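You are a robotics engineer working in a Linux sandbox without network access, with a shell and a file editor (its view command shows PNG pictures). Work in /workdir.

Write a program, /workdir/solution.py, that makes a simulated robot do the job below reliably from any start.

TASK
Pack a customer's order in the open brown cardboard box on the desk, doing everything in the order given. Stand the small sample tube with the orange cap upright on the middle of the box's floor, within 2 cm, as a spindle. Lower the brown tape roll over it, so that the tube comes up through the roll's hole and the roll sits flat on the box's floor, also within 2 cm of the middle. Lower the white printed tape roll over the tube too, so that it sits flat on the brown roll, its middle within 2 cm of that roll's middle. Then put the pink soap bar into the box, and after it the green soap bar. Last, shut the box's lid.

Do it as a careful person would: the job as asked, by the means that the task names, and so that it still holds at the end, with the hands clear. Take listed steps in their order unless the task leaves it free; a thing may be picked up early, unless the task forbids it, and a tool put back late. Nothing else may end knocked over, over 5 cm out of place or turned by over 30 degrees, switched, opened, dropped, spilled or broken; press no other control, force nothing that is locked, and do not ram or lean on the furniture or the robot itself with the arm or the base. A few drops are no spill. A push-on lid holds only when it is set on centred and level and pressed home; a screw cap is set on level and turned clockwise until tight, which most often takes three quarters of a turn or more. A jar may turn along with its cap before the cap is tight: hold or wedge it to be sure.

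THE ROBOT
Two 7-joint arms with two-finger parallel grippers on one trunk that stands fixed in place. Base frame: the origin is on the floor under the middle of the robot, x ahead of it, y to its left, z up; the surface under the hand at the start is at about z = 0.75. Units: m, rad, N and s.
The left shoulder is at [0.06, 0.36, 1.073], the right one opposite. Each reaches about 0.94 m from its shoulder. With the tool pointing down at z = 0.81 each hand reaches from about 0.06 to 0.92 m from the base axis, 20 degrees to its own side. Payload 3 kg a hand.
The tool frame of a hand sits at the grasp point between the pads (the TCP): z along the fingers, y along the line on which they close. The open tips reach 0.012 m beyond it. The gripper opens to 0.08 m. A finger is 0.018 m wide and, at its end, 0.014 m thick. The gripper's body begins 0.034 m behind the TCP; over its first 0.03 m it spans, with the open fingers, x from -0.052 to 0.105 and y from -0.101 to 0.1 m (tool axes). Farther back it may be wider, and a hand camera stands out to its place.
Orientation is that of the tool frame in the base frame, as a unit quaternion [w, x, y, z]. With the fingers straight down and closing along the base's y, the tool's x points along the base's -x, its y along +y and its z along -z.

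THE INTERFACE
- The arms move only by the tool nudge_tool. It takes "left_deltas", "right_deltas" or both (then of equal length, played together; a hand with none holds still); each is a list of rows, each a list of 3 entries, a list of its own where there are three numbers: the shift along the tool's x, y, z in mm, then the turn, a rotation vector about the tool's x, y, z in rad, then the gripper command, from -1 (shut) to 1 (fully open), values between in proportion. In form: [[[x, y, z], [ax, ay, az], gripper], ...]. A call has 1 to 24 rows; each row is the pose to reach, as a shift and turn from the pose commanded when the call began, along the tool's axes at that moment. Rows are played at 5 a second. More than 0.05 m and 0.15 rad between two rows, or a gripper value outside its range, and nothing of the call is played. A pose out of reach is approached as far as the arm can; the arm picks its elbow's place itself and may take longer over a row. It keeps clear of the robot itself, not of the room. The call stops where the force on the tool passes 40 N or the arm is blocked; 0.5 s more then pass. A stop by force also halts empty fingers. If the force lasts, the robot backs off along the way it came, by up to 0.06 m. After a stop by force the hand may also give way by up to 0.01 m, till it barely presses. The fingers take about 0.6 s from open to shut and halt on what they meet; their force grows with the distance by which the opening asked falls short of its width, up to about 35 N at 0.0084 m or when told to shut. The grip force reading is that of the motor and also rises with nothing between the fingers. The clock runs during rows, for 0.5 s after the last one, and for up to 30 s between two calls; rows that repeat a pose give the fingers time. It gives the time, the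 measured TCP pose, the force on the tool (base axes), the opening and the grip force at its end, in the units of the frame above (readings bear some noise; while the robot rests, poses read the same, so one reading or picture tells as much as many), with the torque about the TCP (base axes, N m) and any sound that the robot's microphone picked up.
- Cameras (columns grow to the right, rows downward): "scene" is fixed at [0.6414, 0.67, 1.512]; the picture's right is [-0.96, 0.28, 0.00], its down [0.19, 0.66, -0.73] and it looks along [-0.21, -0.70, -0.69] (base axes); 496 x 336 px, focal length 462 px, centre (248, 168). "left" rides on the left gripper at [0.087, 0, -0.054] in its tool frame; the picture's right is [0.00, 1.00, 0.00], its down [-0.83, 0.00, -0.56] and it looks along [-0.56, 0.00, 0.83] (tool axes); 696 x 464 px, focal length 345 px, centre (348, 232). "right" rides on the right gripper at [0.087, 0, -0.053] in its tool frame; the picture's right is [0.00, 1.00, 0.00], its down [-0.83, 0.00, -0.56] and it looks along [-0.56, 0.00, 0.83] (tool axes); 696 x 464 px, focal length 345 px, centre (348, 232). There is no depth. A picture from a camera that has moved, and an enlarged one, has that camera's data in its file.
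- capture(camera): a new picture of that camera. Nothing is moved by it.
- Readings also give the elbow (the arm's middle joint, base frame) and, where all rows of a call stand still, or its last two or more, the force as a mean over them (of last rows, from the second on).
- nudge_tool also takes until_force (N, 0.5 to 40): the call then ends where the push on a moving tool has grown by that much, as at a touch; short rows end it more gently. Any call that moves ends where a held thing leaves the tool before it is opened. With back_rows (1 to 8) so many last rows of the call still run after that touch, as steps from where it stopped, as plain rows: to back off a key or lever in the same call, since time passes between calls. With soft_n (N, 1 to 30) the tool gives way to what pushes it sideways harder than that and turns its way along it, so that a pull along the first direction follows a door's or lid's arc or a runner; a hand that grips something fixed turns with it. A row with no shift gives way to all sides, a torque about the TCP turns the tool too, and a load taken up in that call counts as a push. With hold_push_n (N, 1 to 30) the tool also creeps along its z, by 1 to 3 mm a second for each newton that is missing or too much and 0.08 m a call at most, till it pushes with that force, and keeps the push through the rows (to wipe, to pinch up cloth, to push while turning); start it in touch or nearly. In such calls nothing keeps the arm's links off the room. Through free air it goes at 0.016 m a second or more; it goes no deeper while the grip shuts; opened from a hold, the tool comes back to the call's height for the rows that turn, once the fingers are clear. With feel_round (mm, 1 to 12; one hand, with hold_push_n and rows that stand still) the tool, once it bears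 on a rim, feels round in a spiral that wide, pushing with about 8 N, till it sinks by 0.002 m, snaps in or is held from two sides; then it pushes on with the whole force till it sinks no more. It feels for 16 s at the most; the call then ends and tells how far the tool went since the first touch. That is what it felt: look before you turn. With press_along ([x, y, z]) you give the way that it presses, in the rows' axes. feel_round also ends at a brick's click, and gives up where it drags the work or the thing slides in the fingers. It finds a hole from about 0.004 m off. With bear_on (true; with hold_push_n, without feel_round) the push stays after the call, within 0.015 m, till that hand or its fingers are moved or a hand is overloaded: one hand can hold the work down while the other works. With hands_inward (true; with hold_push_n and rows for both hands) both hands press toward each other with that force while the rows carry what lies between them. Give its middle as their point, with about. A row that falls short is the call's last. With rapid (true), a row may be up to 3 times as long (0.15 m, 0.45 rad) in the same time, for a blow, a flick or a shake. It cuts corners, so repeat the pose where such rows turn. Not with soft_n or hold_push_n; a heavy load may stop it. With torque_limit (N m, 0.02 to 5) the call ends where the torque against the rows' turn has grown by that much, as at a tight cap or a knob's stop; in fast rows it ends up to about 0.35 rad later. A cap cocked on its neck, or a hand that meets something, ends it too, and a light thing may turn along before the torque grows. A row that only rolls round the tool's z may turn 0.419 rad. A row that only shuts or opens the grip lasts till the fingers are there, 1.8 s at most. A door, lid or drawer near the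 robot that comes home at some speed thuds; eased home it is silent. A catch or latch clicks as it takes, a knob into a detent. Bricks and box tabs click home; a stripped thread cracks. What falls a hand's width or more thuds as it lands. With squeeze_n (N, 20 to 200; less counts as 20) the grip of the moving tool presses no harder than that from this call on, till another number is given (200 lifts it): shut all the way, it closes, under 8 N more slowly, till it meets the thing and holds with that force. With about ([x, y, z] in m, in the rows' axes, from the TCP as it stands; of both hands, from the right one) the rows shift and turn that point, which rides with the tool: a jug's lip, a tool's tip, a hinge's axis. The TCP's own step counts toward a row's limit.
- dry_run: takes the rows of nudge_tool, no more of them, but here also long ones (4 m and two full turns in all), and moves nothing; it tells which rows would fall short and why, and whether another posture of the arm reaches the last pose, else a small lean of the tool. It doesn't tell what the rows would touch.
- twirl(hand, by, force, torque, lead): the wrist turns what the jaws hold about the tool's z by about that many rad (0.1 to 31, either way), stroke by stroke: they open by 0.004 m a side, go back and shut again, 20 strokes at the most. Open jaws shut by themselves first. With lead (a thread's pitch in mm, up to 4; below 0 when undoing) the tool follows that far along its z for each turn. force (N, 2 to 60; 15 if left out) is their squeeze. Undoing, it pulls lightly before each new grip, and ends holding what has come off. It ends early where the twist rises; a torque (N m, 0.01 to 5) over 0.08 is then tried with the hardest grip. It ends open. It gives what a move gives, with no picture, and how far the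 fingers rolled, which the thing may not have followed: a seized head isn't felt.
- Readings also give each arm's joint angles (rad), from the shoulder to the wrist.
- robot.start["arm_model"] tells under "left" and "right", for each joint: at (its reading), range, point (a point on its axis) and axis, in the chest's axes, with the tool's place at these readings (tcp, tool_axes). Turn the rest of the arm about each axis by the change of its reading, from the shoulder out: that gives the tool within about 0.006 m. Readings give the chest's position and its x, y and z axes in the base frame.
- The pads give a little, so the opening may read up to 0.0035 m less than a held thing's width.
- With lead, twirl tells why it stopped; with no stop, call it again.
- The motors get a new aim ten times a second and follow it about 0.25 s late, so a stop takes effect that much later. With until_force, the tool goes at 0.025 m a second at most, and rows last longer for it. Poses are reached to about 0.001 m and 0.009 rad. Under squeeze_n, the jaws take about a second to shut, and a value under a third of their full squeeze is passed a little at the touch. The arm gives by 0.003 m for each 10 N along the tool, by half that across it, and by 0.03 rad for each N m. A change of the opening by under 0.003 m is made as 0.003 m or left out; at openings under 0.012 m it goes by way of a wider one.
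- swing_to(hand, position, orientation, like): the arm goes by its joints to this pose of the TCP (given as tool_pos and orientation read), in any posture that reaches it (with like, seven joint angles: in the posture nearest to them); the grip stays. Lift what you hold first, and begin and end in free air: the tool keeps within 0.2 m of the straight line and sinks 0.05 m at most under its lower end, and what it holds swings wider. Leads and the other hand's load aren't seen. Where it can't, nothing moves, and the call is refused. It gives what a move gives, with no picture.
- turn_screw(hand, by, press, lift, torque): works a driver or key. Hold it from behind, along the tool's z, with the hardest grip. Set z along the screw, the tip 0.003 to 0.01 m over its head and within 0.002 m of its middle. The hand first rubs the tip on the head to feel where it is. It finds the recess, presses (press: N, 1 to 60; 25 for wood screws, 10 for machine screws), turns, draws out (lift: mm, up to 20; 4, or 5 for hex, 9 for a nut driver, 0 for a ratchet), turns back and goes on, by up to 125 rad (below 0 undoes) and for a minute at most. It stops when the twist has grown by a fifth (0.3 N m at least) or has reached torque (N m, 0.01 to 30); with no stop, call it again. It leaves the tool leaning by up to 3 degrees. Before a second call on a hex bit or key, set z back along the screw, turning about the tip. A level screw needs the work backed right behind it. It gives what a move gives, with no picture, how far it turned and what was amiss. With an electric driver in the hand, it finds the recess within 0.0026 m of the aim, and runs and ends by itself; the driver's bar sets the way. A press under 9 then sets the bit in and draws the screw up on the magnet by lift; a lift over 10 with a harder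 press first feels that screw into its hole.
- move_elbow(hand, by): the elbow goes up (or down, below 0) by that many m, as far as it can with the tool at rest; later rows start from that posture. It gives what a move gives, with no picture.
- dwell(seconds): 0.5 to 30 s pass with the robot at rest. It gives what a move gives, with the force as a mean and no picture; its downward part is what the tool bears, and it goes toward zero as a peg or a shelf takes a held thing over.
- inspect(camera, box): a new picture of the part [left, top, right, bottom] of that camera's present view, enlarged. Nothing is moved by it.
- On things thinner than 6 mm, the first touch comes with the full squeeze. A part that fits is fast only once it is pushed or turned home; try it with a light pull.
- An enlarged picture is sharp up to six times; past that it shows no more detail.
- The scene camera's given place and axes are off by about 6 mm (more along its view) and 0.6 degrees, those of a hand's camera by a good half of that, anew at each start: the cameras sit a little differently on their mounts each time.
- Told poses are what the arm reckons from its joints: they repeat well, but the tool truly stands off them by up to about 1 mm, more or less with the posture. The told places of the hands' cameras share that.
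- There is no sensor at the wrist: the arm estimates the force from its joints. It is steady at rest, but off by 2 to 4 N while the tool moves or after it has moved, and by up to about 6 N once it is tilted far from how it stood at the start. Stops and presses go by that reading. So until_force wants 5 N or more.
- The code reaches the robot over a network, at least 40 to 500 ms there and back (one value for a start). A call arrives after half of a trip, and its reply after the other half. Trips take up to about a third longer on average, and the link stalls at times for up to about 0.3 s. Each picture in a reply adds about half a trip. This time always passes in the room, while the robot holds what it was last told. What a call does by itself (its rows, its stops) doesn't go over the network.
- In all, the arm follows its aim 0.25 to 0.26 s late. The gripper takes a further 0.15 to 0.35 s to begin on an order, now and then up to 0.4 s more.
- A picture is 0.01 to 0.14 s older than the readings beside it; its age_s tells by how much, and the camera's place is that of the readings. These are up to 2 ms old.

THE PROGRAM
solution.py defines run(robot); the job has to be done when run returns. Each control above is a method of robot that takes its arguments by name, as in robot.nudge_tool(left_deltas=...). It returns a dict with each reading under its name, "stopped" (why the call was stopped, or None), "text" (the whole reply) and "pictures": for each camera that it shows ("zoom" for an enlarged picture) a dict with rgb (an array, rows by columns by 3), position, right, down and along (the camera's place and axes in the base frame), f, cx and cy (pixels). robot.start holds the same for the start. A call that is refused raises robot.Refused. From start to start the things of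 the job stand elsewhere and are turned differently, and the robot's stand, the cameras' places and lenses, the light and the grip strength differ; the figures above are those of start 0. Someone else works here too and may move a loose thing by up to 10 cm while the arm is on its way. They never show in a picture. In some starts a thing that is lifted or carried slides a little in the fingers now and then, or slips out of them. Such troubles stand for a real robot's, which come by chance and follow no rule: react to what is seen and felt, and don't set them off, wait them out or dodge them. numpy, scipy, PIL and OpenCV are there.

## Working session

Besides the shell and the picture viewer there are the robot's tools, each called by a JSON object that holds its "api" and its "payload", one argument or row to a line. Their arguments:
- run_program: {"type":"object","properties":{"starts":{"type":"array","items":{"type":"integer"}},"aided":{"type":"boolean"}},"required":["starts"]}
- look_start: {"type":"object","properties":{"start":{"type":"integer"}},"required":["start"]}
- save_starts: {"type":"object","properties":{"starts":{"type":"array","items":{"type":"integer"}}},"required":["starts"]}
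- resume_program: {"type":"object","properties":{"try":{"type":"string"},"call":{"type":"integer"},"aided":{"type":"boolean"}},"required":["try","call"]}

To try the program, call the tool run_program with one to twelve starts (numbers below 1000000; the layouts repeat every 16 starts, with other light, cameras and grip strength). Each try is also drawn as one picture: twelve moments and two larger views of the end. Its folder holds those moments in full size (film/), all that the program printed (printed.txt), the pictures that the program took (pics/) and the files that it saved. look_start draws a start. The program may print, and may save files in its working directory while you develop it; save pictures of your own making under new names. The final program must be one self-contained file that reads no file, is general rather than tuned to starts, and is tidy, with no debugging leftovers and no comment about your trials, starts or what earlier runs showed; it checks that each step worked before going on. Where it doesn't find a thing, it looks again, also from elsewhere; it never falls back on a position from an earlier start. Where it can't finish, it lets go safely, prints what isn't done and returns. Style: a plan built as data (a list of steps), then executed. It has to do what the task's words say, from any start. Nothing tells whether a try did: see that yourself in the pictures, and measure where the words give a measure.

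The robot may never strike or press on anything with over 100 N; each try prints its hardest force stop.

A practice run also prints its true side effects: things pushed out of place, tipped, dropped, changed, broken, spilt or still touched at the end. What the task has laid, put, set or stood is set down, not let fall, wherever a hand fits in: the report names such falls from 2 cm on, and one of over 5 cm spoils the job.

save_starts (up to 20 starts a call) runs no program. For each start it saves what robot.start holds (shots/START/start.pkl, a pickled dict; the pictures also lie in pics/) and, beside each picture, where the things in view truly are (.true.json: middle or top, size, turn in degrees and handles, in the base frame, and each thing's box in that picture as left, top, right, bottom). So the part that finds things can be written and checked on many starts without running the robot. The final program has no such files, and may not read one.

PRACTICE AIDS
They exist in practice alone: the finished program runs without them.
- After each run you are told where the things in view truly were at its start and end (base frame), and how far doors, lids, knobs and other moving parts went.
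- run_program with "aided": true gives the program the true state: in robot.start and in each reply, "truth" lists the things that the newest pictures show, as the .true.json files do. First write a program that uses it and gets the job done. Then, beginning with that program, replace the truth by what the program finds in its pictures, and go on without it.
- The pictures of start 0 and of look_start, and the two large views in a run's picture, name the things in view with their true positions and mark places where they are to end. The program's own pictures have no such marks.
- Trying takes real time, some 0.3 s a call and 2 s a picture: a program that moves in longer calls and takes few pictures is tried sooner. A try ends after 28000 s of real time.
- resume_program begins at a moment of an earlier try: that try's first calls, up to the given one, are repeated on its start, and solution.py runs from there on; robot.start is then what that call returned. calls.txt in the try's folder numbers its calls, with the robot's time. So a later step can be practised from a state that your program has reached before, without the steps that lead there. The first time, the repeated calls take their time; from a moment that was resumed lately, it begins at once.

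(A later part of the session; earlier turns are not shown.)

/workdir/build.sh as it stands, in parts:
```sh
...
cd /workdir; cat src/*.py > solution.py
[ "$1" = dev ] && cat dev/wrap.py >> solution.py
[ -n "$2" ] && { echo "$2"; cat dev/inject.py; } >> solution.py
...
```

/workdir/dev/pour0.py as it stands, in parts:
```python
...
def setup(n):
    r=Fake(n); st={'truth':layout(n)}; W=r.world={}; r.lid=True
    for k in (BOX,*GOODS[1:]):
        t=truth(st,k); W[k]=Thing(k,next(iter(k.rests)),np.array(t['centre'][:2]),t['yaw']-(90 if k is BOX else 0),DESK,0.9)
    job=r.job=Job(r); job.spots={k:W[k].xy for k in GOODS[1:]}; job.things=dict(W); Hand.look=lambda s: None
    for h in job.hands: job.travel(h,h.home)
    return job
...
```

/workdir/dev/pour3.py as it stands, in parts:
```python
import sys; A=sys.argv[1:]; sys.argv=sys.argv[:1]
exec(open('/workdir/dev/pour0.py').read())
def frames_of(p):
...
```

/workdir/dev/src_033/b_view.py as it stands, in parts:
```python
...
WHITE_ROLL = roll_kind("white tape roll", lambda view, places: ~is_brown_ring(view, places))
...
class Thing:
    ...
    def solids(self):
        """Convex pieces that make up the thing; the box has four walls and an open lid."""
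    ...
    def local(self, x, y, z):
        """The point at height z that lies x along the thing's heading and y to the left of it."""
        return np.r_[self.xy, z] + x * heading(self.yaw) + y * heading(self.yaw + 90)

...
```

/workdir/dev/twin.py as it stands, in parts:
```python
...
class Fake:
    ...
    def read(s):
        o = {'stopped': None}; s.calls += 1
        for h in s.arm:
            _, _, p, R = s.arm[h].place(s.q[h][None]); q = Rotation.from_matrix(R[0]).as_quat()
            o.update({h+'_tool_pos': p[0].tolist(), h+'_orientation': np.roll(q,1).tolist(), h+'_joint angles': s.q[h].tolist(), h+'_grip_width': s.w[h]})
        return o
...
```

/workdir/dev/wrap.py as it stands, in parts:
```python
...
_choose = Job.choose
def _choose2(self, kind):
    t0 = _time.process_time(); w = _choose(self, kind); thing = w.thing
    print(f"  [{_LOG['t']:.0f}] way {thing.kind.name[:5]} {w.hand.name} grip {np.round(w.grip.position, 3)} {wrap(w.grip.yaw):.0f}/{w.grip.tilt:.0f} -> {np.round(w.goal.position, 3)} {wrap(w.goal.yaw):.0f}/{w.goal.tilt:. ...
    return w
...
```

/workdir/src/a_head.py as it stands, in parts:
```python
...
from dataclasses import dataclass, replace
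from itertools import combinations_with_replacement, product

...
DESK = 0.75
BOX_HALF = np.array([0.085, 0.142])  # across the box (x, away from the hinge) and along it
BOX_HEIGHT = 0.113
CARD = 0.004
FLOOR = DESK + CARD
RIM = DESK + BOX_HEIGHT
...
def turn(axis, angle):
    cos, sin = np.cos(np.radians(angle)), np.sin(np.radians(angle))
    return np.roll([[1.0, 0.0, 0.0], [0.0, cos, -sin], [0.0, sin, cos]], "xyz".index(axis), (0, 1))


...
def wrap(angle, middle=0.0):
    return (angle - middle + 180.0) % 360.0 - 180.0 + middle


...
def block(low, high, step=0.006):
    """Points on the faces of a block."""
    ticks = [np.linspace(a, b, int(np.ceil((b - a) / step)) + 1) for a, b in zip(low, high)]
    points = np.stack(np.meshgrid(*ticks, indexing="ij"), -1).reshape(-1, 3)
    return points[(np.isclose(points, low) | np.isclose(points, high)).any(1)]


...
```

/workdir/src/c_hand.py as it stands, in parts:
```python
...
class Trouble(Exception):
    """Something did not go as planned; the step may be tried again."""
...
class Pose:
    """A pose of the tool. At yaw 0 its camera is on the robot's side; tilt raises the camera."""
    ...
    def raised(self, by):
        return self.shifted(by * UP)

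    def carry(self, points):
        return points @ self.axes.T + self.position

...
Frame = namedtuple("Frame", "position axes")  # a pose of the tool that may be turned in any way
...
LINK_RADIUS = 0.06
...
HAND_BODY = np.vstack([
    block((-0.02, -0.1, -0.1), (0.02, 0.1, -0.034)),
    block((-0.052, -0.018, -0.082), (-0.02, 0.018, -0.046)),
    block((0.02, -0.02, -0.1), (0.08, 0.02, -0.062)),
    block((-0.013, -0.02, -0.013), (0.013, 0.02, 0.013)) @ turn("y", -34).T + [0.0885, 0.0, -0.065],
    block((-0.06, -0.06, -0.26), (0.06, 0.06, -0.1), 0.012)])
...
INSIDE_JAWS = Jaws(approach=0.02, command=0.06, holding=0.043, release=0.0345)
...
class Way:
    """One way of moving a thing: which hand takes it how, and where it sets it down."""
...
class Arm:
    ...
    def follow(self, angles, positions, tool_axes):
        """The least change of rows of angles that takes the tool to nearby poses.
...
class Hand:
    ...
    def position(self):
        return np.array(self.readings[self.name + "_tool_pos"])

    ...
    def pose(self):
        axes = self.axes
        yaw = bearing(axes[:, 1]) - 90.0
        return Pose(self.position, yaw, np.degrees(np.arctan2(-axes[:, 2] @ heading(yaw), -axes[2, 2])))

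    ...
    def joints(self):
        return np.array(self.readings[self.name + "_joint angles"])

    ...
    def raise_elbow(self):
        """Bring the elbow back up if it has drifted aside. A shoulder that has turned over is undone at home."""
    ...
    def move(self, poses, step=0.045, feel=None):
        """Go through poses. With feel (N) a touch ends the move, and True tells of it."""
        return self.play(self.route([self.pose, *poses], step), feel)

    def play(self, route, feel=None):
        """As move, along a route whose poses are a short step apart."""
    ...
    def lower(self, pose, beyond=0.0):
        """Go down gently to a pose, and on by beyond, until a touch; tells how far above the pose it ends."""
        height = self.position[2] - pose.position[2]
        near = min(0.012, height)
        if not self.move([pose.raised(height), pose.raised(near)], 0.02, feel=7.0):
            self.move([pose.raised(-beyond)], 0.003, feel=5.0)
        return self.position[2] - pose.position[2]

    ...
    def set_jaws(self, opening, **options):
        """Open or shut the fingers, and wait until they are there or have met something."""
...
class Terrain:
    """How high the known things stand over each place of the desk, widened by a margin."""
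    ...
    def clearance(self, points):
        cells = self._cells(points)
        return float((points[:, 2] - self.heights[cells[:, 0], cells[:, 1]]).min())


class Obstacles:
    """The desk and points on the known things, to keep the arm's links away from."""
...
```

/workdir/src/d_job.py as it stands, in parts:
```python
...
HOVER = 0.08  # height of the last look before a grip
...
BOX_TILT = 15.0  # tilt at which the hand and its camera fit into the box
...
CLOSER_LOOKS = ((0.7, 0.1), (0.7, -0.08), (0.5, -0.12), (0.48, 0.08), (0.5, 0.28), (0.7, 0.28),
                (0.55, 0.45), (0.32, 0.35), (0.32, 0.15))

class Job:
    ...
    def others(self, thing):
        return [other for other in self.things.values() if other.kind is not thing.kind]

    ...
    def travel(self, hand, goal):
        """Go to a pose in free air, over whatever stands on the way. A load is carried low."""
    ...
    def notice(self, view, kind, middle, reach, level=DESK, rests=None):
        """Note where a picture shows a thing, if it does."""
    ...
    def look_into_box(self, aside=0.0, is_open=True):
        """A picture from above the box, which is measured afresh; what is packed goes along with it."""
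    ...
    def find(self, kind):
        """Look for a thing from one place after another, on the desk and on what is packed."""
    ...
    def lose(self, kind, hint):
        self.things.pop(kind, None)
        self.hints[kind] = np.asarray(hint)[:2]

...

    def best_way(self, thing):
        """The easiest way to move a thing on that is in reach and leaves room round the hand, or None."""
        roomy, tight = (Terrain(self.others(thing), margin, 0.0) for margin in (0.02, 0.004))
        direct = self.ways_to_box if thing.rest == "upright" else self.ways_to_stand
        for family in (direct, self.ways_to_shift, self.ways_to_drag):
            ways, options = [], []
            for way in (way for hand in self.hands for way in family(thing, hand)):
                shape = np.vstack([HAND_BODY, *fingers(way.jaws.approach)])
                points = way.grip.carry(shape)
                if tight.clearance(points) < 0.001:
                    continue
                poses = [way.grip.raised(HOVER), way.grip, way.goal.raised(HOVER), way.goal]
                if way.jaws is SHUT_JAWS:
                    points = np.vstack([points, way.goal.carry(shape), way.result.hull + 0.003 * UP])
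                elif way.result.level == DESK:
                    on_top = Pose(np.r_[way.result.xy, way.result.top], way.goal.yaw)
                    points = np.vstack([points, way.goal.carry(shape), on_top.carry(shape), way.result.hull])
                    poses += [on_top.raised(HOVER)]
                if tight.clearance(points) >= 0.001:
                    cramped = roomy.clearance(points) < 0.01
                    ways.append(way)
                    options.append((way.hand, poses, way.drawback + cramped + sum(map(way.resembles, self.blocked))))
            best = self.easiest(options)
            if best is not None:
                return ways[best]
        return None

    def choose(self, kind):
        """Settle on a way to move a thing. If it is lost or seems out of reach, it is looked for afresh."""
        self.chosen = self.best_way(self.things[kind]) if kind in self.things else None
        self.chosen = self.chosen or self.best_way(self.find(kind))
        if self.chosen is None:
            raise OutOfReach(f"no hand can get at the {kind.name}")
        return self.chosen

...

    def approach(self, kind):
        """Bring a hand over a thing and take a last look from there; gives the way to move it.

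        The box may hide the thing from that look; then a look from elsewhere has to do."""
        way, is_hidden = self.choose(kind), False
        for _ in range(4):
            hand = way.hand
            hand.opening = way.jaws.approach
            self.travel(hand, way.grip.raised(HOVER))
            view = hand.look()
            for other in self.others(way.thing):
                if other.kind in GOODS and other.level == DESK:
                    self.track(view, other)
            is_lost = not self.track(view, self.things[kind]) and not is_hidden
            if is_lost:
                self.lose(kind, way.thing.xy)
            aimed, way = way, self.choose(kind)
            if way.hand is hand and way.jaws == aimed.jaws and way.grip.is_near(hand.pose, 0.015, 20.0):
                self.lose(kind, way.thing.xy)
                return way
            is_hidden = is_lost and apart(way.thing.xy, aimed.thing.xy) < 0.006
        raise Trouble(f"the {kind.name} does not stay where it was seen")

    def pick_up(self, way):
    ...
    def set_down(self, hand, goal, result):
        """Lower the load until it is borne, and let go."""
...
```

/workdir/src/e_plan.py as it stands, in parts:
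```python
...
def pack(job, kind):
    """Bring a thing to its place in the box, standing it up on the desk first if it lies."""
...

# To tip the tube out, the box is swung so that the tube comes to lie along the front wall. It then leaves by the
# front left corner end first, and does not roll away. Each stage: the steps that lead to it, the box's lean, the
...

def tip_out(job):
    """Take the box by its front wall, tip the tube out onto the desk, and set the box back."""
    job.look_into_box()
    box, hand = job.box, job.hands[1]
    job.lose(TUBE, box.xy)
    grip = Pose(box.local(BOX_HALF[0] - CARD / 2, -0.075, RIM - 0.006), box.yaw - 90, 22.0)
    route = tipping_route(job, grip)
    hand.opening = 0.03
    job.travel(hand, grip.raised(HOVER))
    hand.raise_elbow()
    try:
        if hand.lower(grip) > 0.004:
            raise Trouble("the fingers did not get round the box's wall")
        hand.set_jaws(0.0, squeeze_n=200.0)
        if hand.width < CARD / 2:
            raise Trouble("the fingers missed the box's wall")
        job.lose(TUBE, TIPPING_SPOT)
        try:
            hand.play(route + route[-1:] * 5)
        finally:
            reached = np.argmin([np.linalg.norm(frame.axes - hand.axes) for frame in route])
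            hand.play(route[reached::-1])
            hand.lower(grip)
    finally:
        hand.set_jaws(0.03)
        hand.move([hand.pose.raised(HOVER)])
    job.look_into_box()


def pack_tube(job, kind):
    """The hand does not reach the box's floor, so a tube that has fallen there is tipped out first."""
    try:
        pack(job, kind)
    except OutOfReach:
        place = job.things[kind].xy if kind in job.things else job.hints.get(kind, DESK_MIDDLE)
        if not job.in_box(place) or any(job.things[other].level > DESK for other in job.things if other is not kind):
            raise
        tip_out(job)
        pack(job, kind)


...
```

```bash
cd /workdir && python3 - <<'EOF'
p='src/e_plan.py'; s=open(p).read()
a=s.index("# To tip the tube out"); b=s.index("def pack_tube")
s=s[:a]+'''def shift_roll(job, kind, spot):
    way = job.approach(kind, np.asarray(spot))
    job.pick_up(way)
    job.travel(way.hand, way.goal.raised(0.04))
    job.set_down(way.hand, way.goal, way.result)
    return way.thing.xy


# The box is tipped over its left end, so that the tube rolls out slowly and is stopped by a roll. Each stage: the
# box's lean, the side it leans to (0 is the front, 90 the left), its turn, the place of its front left corner, and
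# how high it is held over the desk.
SPOUT, ROLL_STOP, CARRIED = (0.66, 0.55), (0.515, 0.515), 0.065
CARRYING = ((30, 45, 45, 0.42, 0.2, CARRIED), (55, 60, 75, 0.56, 0.38, CARRIED), (80, 88, 92, *SPOUT, CARRIED))
POURING = ((86, 88, 92, *SPOUT, 0.012), (87, 88, 92, *SPOUT, 0.004), (118, 88, 92, *SPOUT, 0.004))


def box_route(job, grip, stages):
    """The tool's way while it holds the box and takes it through stages; near the desk it tips slowly."""
    box, terrain = job.box, Terrain(job.others(job.box), 0.015, 0.0)
    corner = box.local(*BOX_HALF, RIM)
    shell = block(np.r_[-BOX_HALF, 0.0], np.r_[BOX_HALF, BOX_HEIGHT], 0.02) @ box.axes.T + box.position
    points = np.vstack([shell, *box.solids(), grip.carry(HAND_BODY)]) - corner
    route = []
    for start, end in zip(np.array(stages), np.array(stages[1:])):
        pace = [3.0 if end[5] > 0.01 else 0.5, 3.0, 3.0, 0.02, 0.02, 0.015]
        count = int(np.ceil(np.abs((end - start) / pace).max()))
        for lean, side, yaw, x, y, height in np.linspace(start, end, count + 1)[1:]:
            axes = turn("z", yaw + box.yaw + side) @ turn("y", lean) @ turn("z", -box.yaw - side)
            place = np.array([x, y, DESK + height - (points @ axes[2]).min()])
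            if height > 0.0 and terrain.clearance(points @ axes.T + place) < 0.005:
                raise Trouble("there is no room to tip the box")
            route.append(Frame(axes @ (grip.position - corner) + place, axes @ grip.axes))
    return route


def tip_out(job):
    """Take the box by its front wall, tip it out, and set it back."""
    job.look_into_box()
    box, hand = job.box, job.hands[1]
    grip = Pose(box.local(BOX_HALF[0] - CARD / 2, -0.075, RIM - 0.006), box.yaw - 90, 22.0)
    low, high = ((0, 45, 0, *box.local(*BOX_HALF, RIM)[:2], height) for height in (0.0, CARRIED))
    there = box_route(job, grip, [low, high, *CARRYING, *POURING])
    back = box_route(job, grip, [POURING[-1], (*POURING[-1][:5], CARRIED), *CARRYING[::-1], high])
    hand.opening = 0.03
    job.travel(hand, grip.raised(HOVER))
    hand.raise_elbow()
    try:
        if hand.lower(grip) > 0.004:
            raise Trouble("the fingers did not get round the box's wall")
        hand.set_jaws(0.0, squeeze_n=200.0)
        if hand.width < CARD / 2:
            raise Trouble("the fingers missed the box's wall")
        try:
            hand.play(there + there[-1:] * 5 + back)
        except Blocked:
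            reached = np.argmin([np.linalg.norm(frame.axes - hand.axes) for frame in there])
            hand.play(there[reached::-1])
        hand.lower(grip)
    finally:
        hand.set_jaws(0.03)
        hand.move([hand.pose.raised(HOVER)])


'''+s[b:]
s=s.replace('''        tip_out(job)
        pack(job, kind)
''','''        job.lose(kind, place)
        spot = shift_roll(job, WHITE_ROLL, ROLL_STOP)
        tip_out(job)
        shift_roll(job, WHITE_ROLL, spot)
        if not job.notice(job.look_into_box(), kind, job.box.xy, 0.16, FLOOR):
            job.lose(kind, np.add(SPOUT, ROLL_STOP) / 2)
        pack(job, kind)
''')
open(p,'w').write(s)

p='src/d_job.py'; s=open(p).read()
s=s.replace('''    def best_way(self, thing):
        """The easiest way to move a thing on that is in reach and leaves room round the hand, or None."""
        roomy, tight = (Terrain(self.others(thing), margin, 0.0) for margin in (0.02, 0.004))
        direct = self.ways_to_box if thing.rest == "upright" else self.ways_to_stand
        for family in (direct, self.ways_to_shift, self.ways_to_drag):
''','''    def ways_aside(self, thing, hand, spot):
        """Take a roll from inside, to go to a given spot on the desk."""
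        for yaw in range(0, 360, 30):
            grip, goal = (Pose(np.r_[xy, thing.top - 0.001], yaw, BOX_TILT) for xy in (thing.xy, spot))
            yield Way(hand, INSIDE_JAWS, thing, grip, replace(thing, xy=spot), goal)

    def best_way(self, thing, spot=None):
        """The easiest way to move a thing on (or to a spot) that is in reach and leaves room round the hand."""
        roomy, tight = (Terrain(self.others(thing), margin, 0.0) for margin in (0.02, 0.004))
        direct = self.ways_to_box if thing.rest == "upright" else self.ways_to_stand
        families = (direct, self.ways_to_shift, self.ways_to_drag)
        for family in families if spot is None else [partial(self.ways_aside, spot=spot)]:
''')
s=s.replace("def choose(self, kind):","def choose(self, kind, spot):").replace("self.best_way(self.things[kind]) if","self.best_way(self.things[kind], spot) if").replace("self.best_way(self.find(kind))","self.best_way(self.find(kind), spot)")
s=s.replace("def approach(self, kind):","def approach(self, kind, spot=None):").replace("self.choose(kind)","self.choose(kind, spot)")
s=s.replace("(0.55, 0.45), (0.32, 0.35), (0.32, 0.15))","(0.55, 0.45), (0.7, 0.6), (0.42, 0.62), (0.32, 0.35), (0.32, 0.15))")
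open(p,'w').write(s)
p='src/a_head.py'; s=open(p).read()
s=s.replace("from itertools","from functools import partial\nfrom itertools"); open(p,'w').write(s)
s=open('dev/wrap.py').read().replace("def _choose2(self, kind):","def _choose2(self, kind, spot):").replace("_choose(self, kind)","_choose(self, kind, spot)"); open('dev/wrap.py','w').write(s)
EOF
./build.sh
cat > dev/pour4.py <<'EOF'
import sys; A=sys.argv[1:]; sys.argv=sys.argv[:1]
exec(open('/workdir/dev/pour0.py').read())
for n in map(int,A):
    job=setup(n); box=job.box; hand=job.hands[1]; print(n,job.things[WHITE_ROLL].xy,end=' ')
    w=job.best_way(job.things[WHITE_ROLL],np.array(ROLL_STOP)); print(w and (w.hand.name,w.grip.yaw),end=' ')
    job.things[WHITE_ROLL]=replace(job.things[WHITE_ROLL],xy=np.array(ROLL_STOP))
    grip = Pose(box.local(BOX_HALF[0] - CARD / 2, -0.075, RIM - 0.006), box.yaw - 90, 22.0)
    low, high = ((0, 45, 0, *box.local(*BOX_HALF, RIM)[:2], height) for height in (0.0, CARRIED))
    there = box_route(job, grip, [low, high, *CARRYING, *POURING]); route=there+box_route(job, grip, [POURING[-1], (*POURING[-1][:5], CARRIED), *CARRYING[::-1], high])
    job.travel(hand,hand.home); job.travel(hand,grip.raised(HOVER)); hand.raise_elbow(); hand.move([grip]); q=hand.joints[None]; O=Obstacles(job.others(box))
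    shell=(np.vstack([block(np.r_[-BOX_HALF, 0.0], np.r_[BOX_HALF, BOX_HEIGHT], 0.02) @ box.axes.T + box.position,*box.solids()])-grip.position)@grip.axes; W=[]
    for a,f in zip([grip]+route,route):
        q0=q; q,miss,nim,links=hand.arm.follow(q,f.position[None],f.axes[None]); S=shell@f.axes.T+f.position
        W.append((-np.linalg.norm(f.position-a.position),-Rotation.from_matrix(a.axes.T@f.axes).magnitude(),-abs(q-q0).max(),nim[0],np.minimum(q-hand.arm.limits[:,0],hand.arm.limits[:,1]-q).min(),np.linalg.norm(links[:,0][:,None]-S,axis=-1).min()-LINK_RADIUS,links[...,2].min()-LINK_RADIUS-DESK,np.linalg.norm(S[:,:2]-[0.06,0.36],axis=1).min()-0.09,S[:,0].min(),O.tree.query(S)[0].min() if len(W)>8 else 1))
    print(len(there),len(route),np.round(np.min(W,0),3).tolist(),np.argmin(W,0))
EOF
python3 dev/pour4.py 0 1 3 4 5 7 9 11 12 15
```

```text
1492 solution.py
0 [0.5 0.2] ('left', 0) 108 161 [-0.037, -0.095, -0.272, 0.032, 0.242, 0.078, 0.271, 0.202, 0.103, 0.045] [ 20  39 126  39  93 135 107  23   0  11]
1 [0.52 0.23] ('left', 0) 108 161 [-0.037, -0.095, -0.23, 0.039, 0.237, 0.076, 0.271, 0.202, 0.103, 0.051] [ 20  39 126  39  91  30 107  23   0  11]
3 [0.52 0.3 ] ('left', 0) 108 161 [-0.037, -0.095, -0.221, 0.041, 0.296, 0.075, 0.27, 0.17, 0.133, 0.039] [ 20  39 126  39  92  30 107   0   0 156]
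4 [0.53 0.18] ('left', 0) 108 161 [-0.036, -0.095, -0.284, 0.031, 0.212, 0.078, 0.271, 0.205, 0.162, 0.038] [ 20  39 126  39  93 135 107  23   0   9]
5 [0.51 0.33] ('left', 330) 108 161 [-0.036, -0.095, -0.266, 0.034, 0.211, 0.078, 0.271, 0.205, 0.149, 0.061] [ 20  39 126  39  92 135 107  23   0  14]
7 [0.53 0.3 ] ('left', 0) 108 161 [-0.037, -0.095, -0.232, 0.039, 0.359, 0.077, 0.27, 0.187, 0.132, 0.064] [ 20  39 126  39  93  30 107   0   0  14]
9 [0.55 0.33] ('left', 0) 108 161 [-0.037, -0.095, -0.231, 0.038, 0.388, 0.077, 0.27, 0.186, 0.124, 0.055] [ 20  39 126 125  94  30 107  23   0  23]
11 [0.52 0.29] ('left', 0) 108 161 [-0.037, -0.095, -0.274, 0.032, 0.242, 0.078, 0.271, 0.202, 0.103, 0.033] [ 20  39 126  39  93 135 107  23   0   9]
12 [0.51 0.19] ('left', 330) 108 161 [-0.037, -0.095, -0.258, 0.035, 0.241, 0.078, 0.271, 0.202, 0.103, 0.069] [ 20  39 126  39  92 135 107  23   0  13]
15 [0.53 0.37] ('left', 0) 108 161 [-0.037, -0.095, -0.279, 0.031, 0.243, 0.078, 0.271, 0.202, 0.103, 0.032] [ 20  39 126  39  93 135 107  23   0 157]
```

```bash
cd /workdir && cat > dev/pour6.py <<'EOF'
import sys; A=sys.argv[1:]; sys.argv=sys.argv[:1]
exec(open('/workdir/dev/pour0.py').read())
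jobs=[setup(n) for n in (0,3,4)]
def ev1(job,t0,psi,sx,sy,mid):
    box=job.box; hand=job.hands[1]; job.things.pop(WHITE_ROLL,None); S_=(sx,sy); d=psi-88
    C=((30, 45, 45, 0.42, 0.2, CARRIED), (55, 60, mid[0], mid[1], mid[2], CARRIED), (80, 88, d, *S_, CARRIED)); P=((87, 88, d, *S_, 0.012), (116, 88, d, *S_, 0.012))
    grip = Pose(box.local(BOX_HALF[0] - CARD / 2, -0.075, RIM - 0.006), box.yaw - 90, t0)
    low, high = ((0, 45, 0, *box.local(*BOX_HALF, RIM)[:2], height) for height in (0.0, CARRIED))
    route = box_route(job, grip, [low, high, *C, *P]); q=hand.joints[None]
    for f in hand.route([hand.pose,grip.raised(.08),grip],0.04): q=hand.arm.follow(q,f.position[None],f.axes[None])[0]
    shell=(np.vstack([block(np.r_[-BOX_HALF, 0.0], np.r_[BOX_HALF, BOX_HEIGHT], 0.04) @ box.axes.T + box.position,*box.solids()])-grip.position)@grip.axes; W=[]
    for f in route:
        q0=q; q,miss,nim,links=hand.arm.follow(q,f.position[None],f.axes[None]); S=shell@f.axes.T+f.position
        W.append((-abs(q-q0).max(),nim[0],np.minimum(q-hand.arm.limits[:,0],hand.arm.limits[:,1]-q).min(),np.linalg.norm(links[:,0][:,None]-S,axis=-1).min()-LINK_RADIUS))
    return np.min(W,0)
for t0,psi,(sx,sy),mid in product((22,35),(160,180,195),((0.62,0.55),(0.66,0.55),(0.7,0.52)),((75,0.56,0.38),)):
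    print(t0,psi,sx,sy,mid,np.round(np.min([ev1(j,t0,psi,sx,sy,mid) for j in jobs],0),3).tolist())
EOF
python3 dev/pour6.py
```

```text
22 160 0.62 0.55 (75, 0.56, 0.38) [-0.144, 0.058, 0.47, 0.075]
22 160 0.66 0.55 (75, 0.56, 0.38) [-0.143, 0.06, 0.568, 0.076]
22 160 0.7 0.52 (75, 0.56, 0.38) [-0.15, 0.056, 0.623, 0.077]
22 180 0.62 0.55 (75, 0.56, 0.38) [-0.273, 0.032, 0.264, 0.078]
22 180 0.66 0.55 (75, 0.56, 0.38) [-0.281, 0.031, 0.216, 0.078]
22 180 0.7 0.52 (75, 0.56, 0.38) [-0.332, 0.025, 0.098, 0.078]
22 195 0.62 0.55 (75, 0.56, 0.38) [-0.531, 0.018, -0.214, 0.078]
22 195 0.66 0.55 (75, 0.56, 0.38) [-0.503, 0.018, -0.255, 0.078]
22 195 0.7 0.52 (75, 0.56, 0.38) [-0.497, 0.014, -0.379, 0.078]
35 160 0.62 0.55 (75, 0.56, 0.38) [-0.141, 0.021, 0.488, 0.024]
35 160 0.66 0.55 (75, 0.56, 0.38) [-0.141, 0.021, 0.507, 0.024]
35 160 0.7 0.52 (75, 0.56, 0.38) [-0.153, 0.021, 0.507, 0.024]
35 180 0.62 0.55 (75, 0.56, 0.38) [-0.263, 0.021, 0.347, 0.024]
35 180 0.66 0.55 (75, 0.56, 0.38) [-0.307, 0.021, 0.294, 0.024]
35 180 0.7 0.52 (75, 0.56, 0.38) [-0.625, 0.007, 0.169, 0.024]
35 195 0.62 0.55 (75, 0.56, 0.38) [-0.926, 0.004, -0.753, 0.024]
35 195 0.66 0.55 (75, 0.56, 0.38) [-0.416, 0.012, -0.704, 0.024]
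35 195 0.7 0.52 (75, 0.56, 0.38) [-0.231, 0.021, -0.664, 0.024]
```

```bash
cd /workdir && ls . src dev && cat build.sh && wc -l src/* && cat src/e_plan.py
```

```text
.:
build.sh
dev
pics
runs
shots
solution.py
src
start0

dev:
armplot.py
col.py
dragtest.py
ev.py
ev1.py
ev2.py
ev3.py
fall.py
fing.py
fing2.py
gate.py
gate_eval.py
inbox.py
inject.py
inpic.py
kin.py
lib0.py
lib1.py
mont.py
moved.py
nearwall.py
offs.pkl
ortho.py
pour0.py
pour1.py
pour2.py
pour3.py
pour4.py
pour5.py
pour6.py
pv.py
reach.py
ref.pkl
ref.py
roll1.py
room.py
slips.py
solution_020.py
solution_033.py
src_014
src_016
src_017
src_020
src_033
t1.py
t2.py
t3.py
tints.py
tubefit.py
tubeup.py
twin.py
walltest.py
wrap.py

src:
a_head.py
b_view.py
c_hand.py
d_job.py
e_plan.py
#!/bin/bash
cd /workdir; cat src/*.py > solution.py
[ "$1" = dev ] && cat dev/wrap.py >> solution.py
[ -n "$2" ] && { echo "$2"; cat dev/inject.py; } >> solution.py
python3 -m pyflakes solution.py 2>/dev/null | head; python3 -c "import ast;ast.parse(open('solution.py').read())"; wc -l solution.py
   95 src/a_head.py
  364 src/b_view.py
  342 src/c_hand.py
  380 src/d_job.py
  311 src/e_plan.py
 1492 total


# ---------------------------------------------------------------- the steps

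def pack(job, kind):
    """Bring a thing to its place in the box, standing it up on the desk first if it lies."""
    for _ in range(5):
        way = job.approach(kind)
        if way.jaws is SHUT_JAWS:
            way.hand.slide(way.grip, way.goal)
            continue
        job.pick_up(way)
        if way.result.level > DESK:
            break
        job.travel(way.hand, way.goal.raised(0.04))
        job.set_down(way.hand, way.goal, way.result)
    else:
        raise Trouble(f"the {kind.name} does not stay upright")
    hand, goal, result = way.hand, way.goal, way.result
    above = replace(goal, position=np.r_[goal.position[:2], RIM + 0.11])
    if kind in ROLLS:
        job.travel(hand, above.shifted(0.085 * heading(goal.yaw)))
        tube = job.notice(hand.look(), TUBE, job.box.xy, 0.02, FLOOR, ["upright"])
        if tube is None:
            raise Trouble("the tube is not in the middle of the box")
        # The fingers pass on either side of the tube, so the hand follows it along the box.
        shift = ((tube.xy - result.xy) @ heading(goal.yaw + 90)[:2]) * heading(goal.yaw + 90)
        goal, above = goal.shifted(shift), above.shifted(shift)
    job.travel(hand, above)
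    job.check_box_unmoved(hand.look())
    job.set_down(hand, goal, result)


def shift_roll(job, kind, spot):
    way = job.approach(kind, np.asarray(spot))
    job.pick_up(way)
    job.travel(way.hand, way.goal.raised(0.04))
    job.set_down(way.hand, way.goal, way.result)
    return way.thing.xy


# The box is tipped over its left end, so that the tube rolls out slowly and is stopped by a roll. Each stage: the
# box's lean, the side it leans to (0 is the front, 90 the left), its turn, the place of its front left corner, and
# how high it is held over the desk.
SPOUT, ROLL_STOP, CARRIED = (0.66, 0.55), (0.515, 0.515), 0.065
CARRYING = ((30, 45, 45, 0.42, 0.2, CARRIED), (55, 60, 75, 0.56, 0.38, CARRIED), (80, 88, 92, *SPOUT, CARRIED))
POURING = ((86, 88, 92, *SPOUT, 0.012), (87, 88, 92, *SPOUT, 0.004), (118, 88, 92, *SPOUT, 0.004))


def box_route(job, grip, stages):
    """The tool's way while it holds the box and takes it through stages; near the desk it tips slowly."""
    box, terrain = job.box, Terrain(job.others(job.box), 0.015, 0.0)
    corner = box.local(*BOX_HALF, RIM)
    shell = block(np.r_[-BOX_HALF, 0.0], np.r_[BOX_HALF, BOX_HEIGHT], 0.02) @ box.axes.T + box.position
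    points = np.vstack([shell, *box.solids(), grip.carry(HAND_BODY)]) - corner
    route = []
    for start, end in zip(np.array(stages), np.array(stages[1:])):
        pace = [3.0 if end[5] > 0.01 else 0.5, 3.0, 3.0, 0.02, 0.02, 0.015]
        count = int(np.ceil(np.abs((end - start) / pace).max()))
        for lean, side, yaw, x, y, height in np.linspace(start, end, count + 1)[1:]:
            axes = turn("z", yaw + box.yaw + side) @ turn("y", lean) @ turn("z", -box.yaw - side)
            place = np.array([x, y, DESK + height - (points @ axes[2]).min()])
            if height > 0.0 and terrain.clearance(points @ axes.T + place) < 0.005:
                raise Trouble("there is no room to tip the box")
            route.append(Frame(axes @ (grip.position - corner) + place, axes @ grip.axes))
    return route


def tip_out(job):
    """Take the box by its front wall, tip it out, and set it back."""
    job.look_into_box()
    box, hand = job.box, job.hands[1]
    grip = Pose(box.local(BOX_HALF[0] - CARD / 2, -0.075, RIM - 0.006), box.yaw - 90, 22.0)
    low, high = ((0, 45, 0, *box.local(*BOX_HALF, RIM)[:2], height) for height in (0.0, CARRIED))
    there = box_route(job, grip, [low, high, *CARRYING, *POURING])
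    back = box_route(job, grip, [POURING[-1], (*POURING[-1][:5], CARRIED), *CARRYING[::-1], high])
    hand.opening = 0.03
    job.travel(hand, grip.raised(HOVER))
    hand.raise_elbow()
    try:
        if hand.lower(grip) > 0.004:
            raise Trouble("the fingers did not get round the box's wall")
        hand.set_jaws(0.0, squeeze_n=200.0)
        if hand.width < CARD / 2:
            raise Trouble("the fingers missed the box's wall")
        try:
            hand.play(there + there[-1:] * 5 + back)
        except Blocked:
            reached = np.argmin([np.linalg.norm(frame.axes - hand.axes) for frame in there])
            hand.play(there[reached::-1])
        hand.lower(grip)
    finally:
        hand.set_jaws(0.03)
        hand.move([hand.pose.raised(HOVER)])


def pack_tube(job, kind):
    """The hand does not reach the box's floor, so a tube that has fallen there is tipped out first."""
    try:
        pack(job, kind)
    except OutOfReach:
        place = job.things[kind].xy if kind in job.things else job.hints.get(kind, DESK_MIDDLE)
        if not job.in_box(place) or any(job.things[other].level > DESK for other in job.things if other is not kind):
            raise
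        job.lose(kind, place)
        spot = shift_roll(job, WHITE_ROLL, ROLL_STOP)
        tip_out(job)
        shift_roll(job, WHITE_ROLL, spot)
        if not job.notice(job.look_into_box(), kind, job.box.xy, 0.16, FLOOR):
            job.lose(kind, np.add(SPOUT, ROLL_STOP) / 2)
        pack(job, kind)


def tube_stands(job, kind, view):
    tube = job.notice(view, kind, job.box.xy, 0.14, FLOOR)
    return tube is not None and tube.rest == "upright" and apart(tube.xy, job.box.xy) < 0.012


def roll_sits(job, kind, view):
    below = job.box if kind is BROWN_ROLL else job.things.get(BROWN_ROLL, job.box)
    roll = job.notice(view, kind, job.box.xy, 0.09, job.level_for(kind))
    if roll is None or apart(roll.xy, below.xy) > 0.018 or abs(refine(view, roll, True).level - roll.level) > 0.006:
        return False
    return job.notice(view, TUBE, roll.xy, HOLE_RADIUS - TUBE_RADIUS, FLOOR, ["upright"]) is not None


def soap_is_inside(job, kind, view):
    """The bar may stand, lean or lie, so it is told as a new pale patch on the card beside the rolls."""
    if kind in job.things and job.things[kind].level != FLOOR:
        return False
    places = np.array([job.box.local(x, side * y, FLOOR + 0.03) for side in (1, -1)
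                       for x in np.arange(-0.06, 0.061, 0.005) for y in np.arange(0.07, 0.131, 0.005)])
    for thing in job.things.values():
        if thing.kind not in (BOX, kind):
            places = places[~view.covers(thing.hull, places, 6)]
    warmth = view.sample(view.warmth, places)
    pale = places[warmth < 0.66 * np.median(warmth)]
    if len(pale) < 25:
        return False
    bar = Thing(kind, "upright", np.median(pale[:, :2], axis=0), job.box.yaw + 90, FLOOR)
    fit = search(view, kind, bar.xy, 0.03, FLOOR, by_colour=False)
    job.things[kind] = fit if fit and fit.score > kind.least_score else bar
    return True


def box_is_in_place(job, kind, view=None):
    return apart(job.box.xy, job.box_place) < 0.035


def put_box_back(job, kind):
    """If the box has been shifted, push it toward its place by the rim, square to one wall."""
    if box_is_in_place(job, kind):
        return
    box = job.box
    x, y = (job.box_place - box.xy) @ box.axes[:2, :2]
    if abs(x) > abs(y):
        wall, shift = box.local(BOX_HALF[0], 0.0, RIM + 0.004), x * heading(box.yaw)
    else:
        wall, shift = box.local(0.0, np.sign(y) * BOX_HALF[1], RIM + 0.004), y * heading(box.yaw + 90)
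    ahead = shift / np.linalg.norm(shift)
    start, end = (Pose(wall + by, box.yaw + 180) for by in (-0.03 * ahead, shift - 0.015 * ahead))
    best = job.easiest([(hand, [start.raised(0.04), start, end], 0.0) for hand in job.hands])
    if best is None:
        raise Trouble("no hand can push the box back")
    hand = job.hands[best]
    hand.opening = 0.0
    job.travel(hand, start.raised(0.04))
    hand.slide(start, end)


# The shut fingers sweep round the hinge: angle, distance from the hinge, distance behind the lid.
LID_SWEEP = ((110, 0.172, 0.013), (100, 0.17, 0.013), (90, 0.168, 0.013), (80, 0.165, 0.013), (60, 0.16, 0.013),
             (40, 0.155, 0.013), (25, 0.155, 0.016), (12, 0.155, 0.016), (0, 0.155, 0.016))


def lid_sweep(box, opened, along):
    return [Pose(lid_point(box, angle, radius, along, behind), box.yaw + 180)
            for angle, radius, behind in ((opened, 0.18, 0.027), *LID_SWEEP)]


def reach_for_lid(job):
    """Bring a hand over the open lid's free edge, clear of the other arm; gives it and its place along the edge."""
    places, options = [], []
    for hand, other in zip(job.hands, job.hands[::-1]):
        for along in (0.0, 0.045, -0.045):
            sweep = lid_sweep(job.box, LID_OPEN, along)
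            crowded = max(0.0, 0.25 - apart(sweep[0].position, other.arm.points[0]))
            drawback = 2.0 * abs(along) + 10.0 * crowded + 0.5 * job.lid_tries.count((hand, along))
            places.append((hand, along))
            options.append((hand, [sweep[0].raised(0.06), *sweep], drawback))
    best = job.easiest(options)
    if best is None:
        raise Trouble("no hand can get behind the lid")
    job.lid_tries.append(places[best])
    hand, poses, _ = options[best]
    hand.opening = 0.0
    job.travel(hand, poses[0])
    return places[best]


def lid_angle(box, view):
    """How far the lid is open, if its free edge shows."""
    angles = np.arange(108, 135)
    edges = np.array([[lid_point(box, angle, LID_LENGTH, along) for along in np.linspace(-0.05, 0.05, 20)]
                      for angle in angles])
    scores = view.support(edges, heading(box.yaw + 90), 4.0)
    return angles[scores.argmax()] if scores.max() > 0.4 else None


def shut_lid(job, kind):
    """Reach down behind the lid, push it over, and press it home."""
    hand, along = reach_for_lid(job)
    opened = lid_angle(job.box, hand.look())
    if opened is None or abs(opened - LID_OPEN) > 4:
        job.look_into_box(is_open=False)
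        hand, along = reach_for_lid(job)
        opened = lid_angle(job.box, hand.look())
    sweep = lid_sweep(job.box, opened or LID_OPEN, along)
    if hand.lower(sweep[0]) > 0.005:
        hand.move([sweep[0].raised(0.06)])
        raise Trouble("the fingers did not get behind the lid")
    hand.move(sweep[1:-1], 0.012)
    hand.move([sweep[-1].raised(-0.006)], 0.002, feel=10.0)
    gap = hand.position[2] - sweep[-1].position[2]
    hand.move([hand.pose.raised(0.1)], 0.03)
    if gap > 0.005:
        raise Trouble("the lid does not come down on the rim")


def lid_is_shut(job, kind, view):
    def support(angle):
        corners = np.array([lid_point(job.box, angle, radius, side * BOX_HALF[1], CARD)
                            for radius, side in ((0, 1), (LID_LENGTH, 1), (LID_LENGTH, -1), (0, -1))])
        return view.support(*along_loop(corners, corners, 120), 4.0)

    roll = search(view, WHITE_ROLL, job.box.xy, 0.03, job.level_for(WHITE_ROLL))
    return max(range(0, 131, 3), key=support) <= 6 and (roll is None or roll.score < WHITE_ROLL.least_score)


@dataclass(frozen=True)
class Step:
    text: str
    kind: Kind
    act: object  # (job, kind)
    holds: object  # (job, kind, view of the box from above) -> whether the step is done


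PLAN = [
    Step("stand the tube on the middle of the box's floor", TUBE, pack_tube, tube_stands),
    Step("lower the brown tape roll over the tube", BROWN_ROLL, pack, roll_sits),
    Step("lower the white tape roll onto the brown one", WHITE_ROLL, pack, roll_sits),
    Step("put the pink soap bar into the box", PINK_SOAP, pack, soap_is_inside),
    Step("put the green soap bar into the box", GREEN_SOAP, pack, soap_is_inside),
    Step("see that the box stands in its place", BOX, put_box_back, box_is_in_place),
    Step("shut the lid", BOX, shut_lid, lid_is_shut),
]
ATTEMPTS = 8


def confirm(job, step):
    """Whether a step is done, by one look into the box or else by a second one from aside."""
    for aside in (0.0, 0.02):
        if step.holds(job, step.kind, job.look_into_box(aside, is_open=step.act is not shut_lid)):
            return True
    return False


def attempt(job, step):
    """Have one go at a step; tells whether it is done."""
    try:
        step.act(job, step.kind)
    except (Trouble, job.robot.Refused) as trouble:
        print(f"Trouble with '{step.text}': {trouble}.")
        if isinstance(trouble, Blocked) and job.chosen:
            job.blocked.append(job.chosen)
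        job.recover()
        if isinstance(trouble, Slipped):
            job.look_into_box()
            return False
    return confirm(job, step)


def execute(job, plan):
    """Carry out the steps in their order; tells how many of them are done."""
    done, attempts = 0, [0] * len(plan)
    while done < len(plan) and attempts[done] < ATTEMPTS:
        step = plan[done]
        attempts[done] += 1
        try:
            if attempt(job, step):
                print(f"Done: {step.text}.")
                done += 1
            elif done and plan[done - 1].kind is TUBE and not confirm(job, plan[done - 1]):
                done -= 1
        except (Trouble, job.robot.Refused) as trouble:
            print(f"Trouble after '{step.text}': {trouble}.")
    return done


def run(robot):
    job, done = Job(robot), 0
    try:
        job.survey()
        done = execute(job, PLAN)
        job.recover()
        for hand in job.hands:
            job.travel(hand, hand.home)
    except (Trouble, robot.Refused) as trouble:
        print(f"Stopping: {trouble}.")
    for step in PLAN[done:]:
        print(f"Not done: {step.text}.")
```

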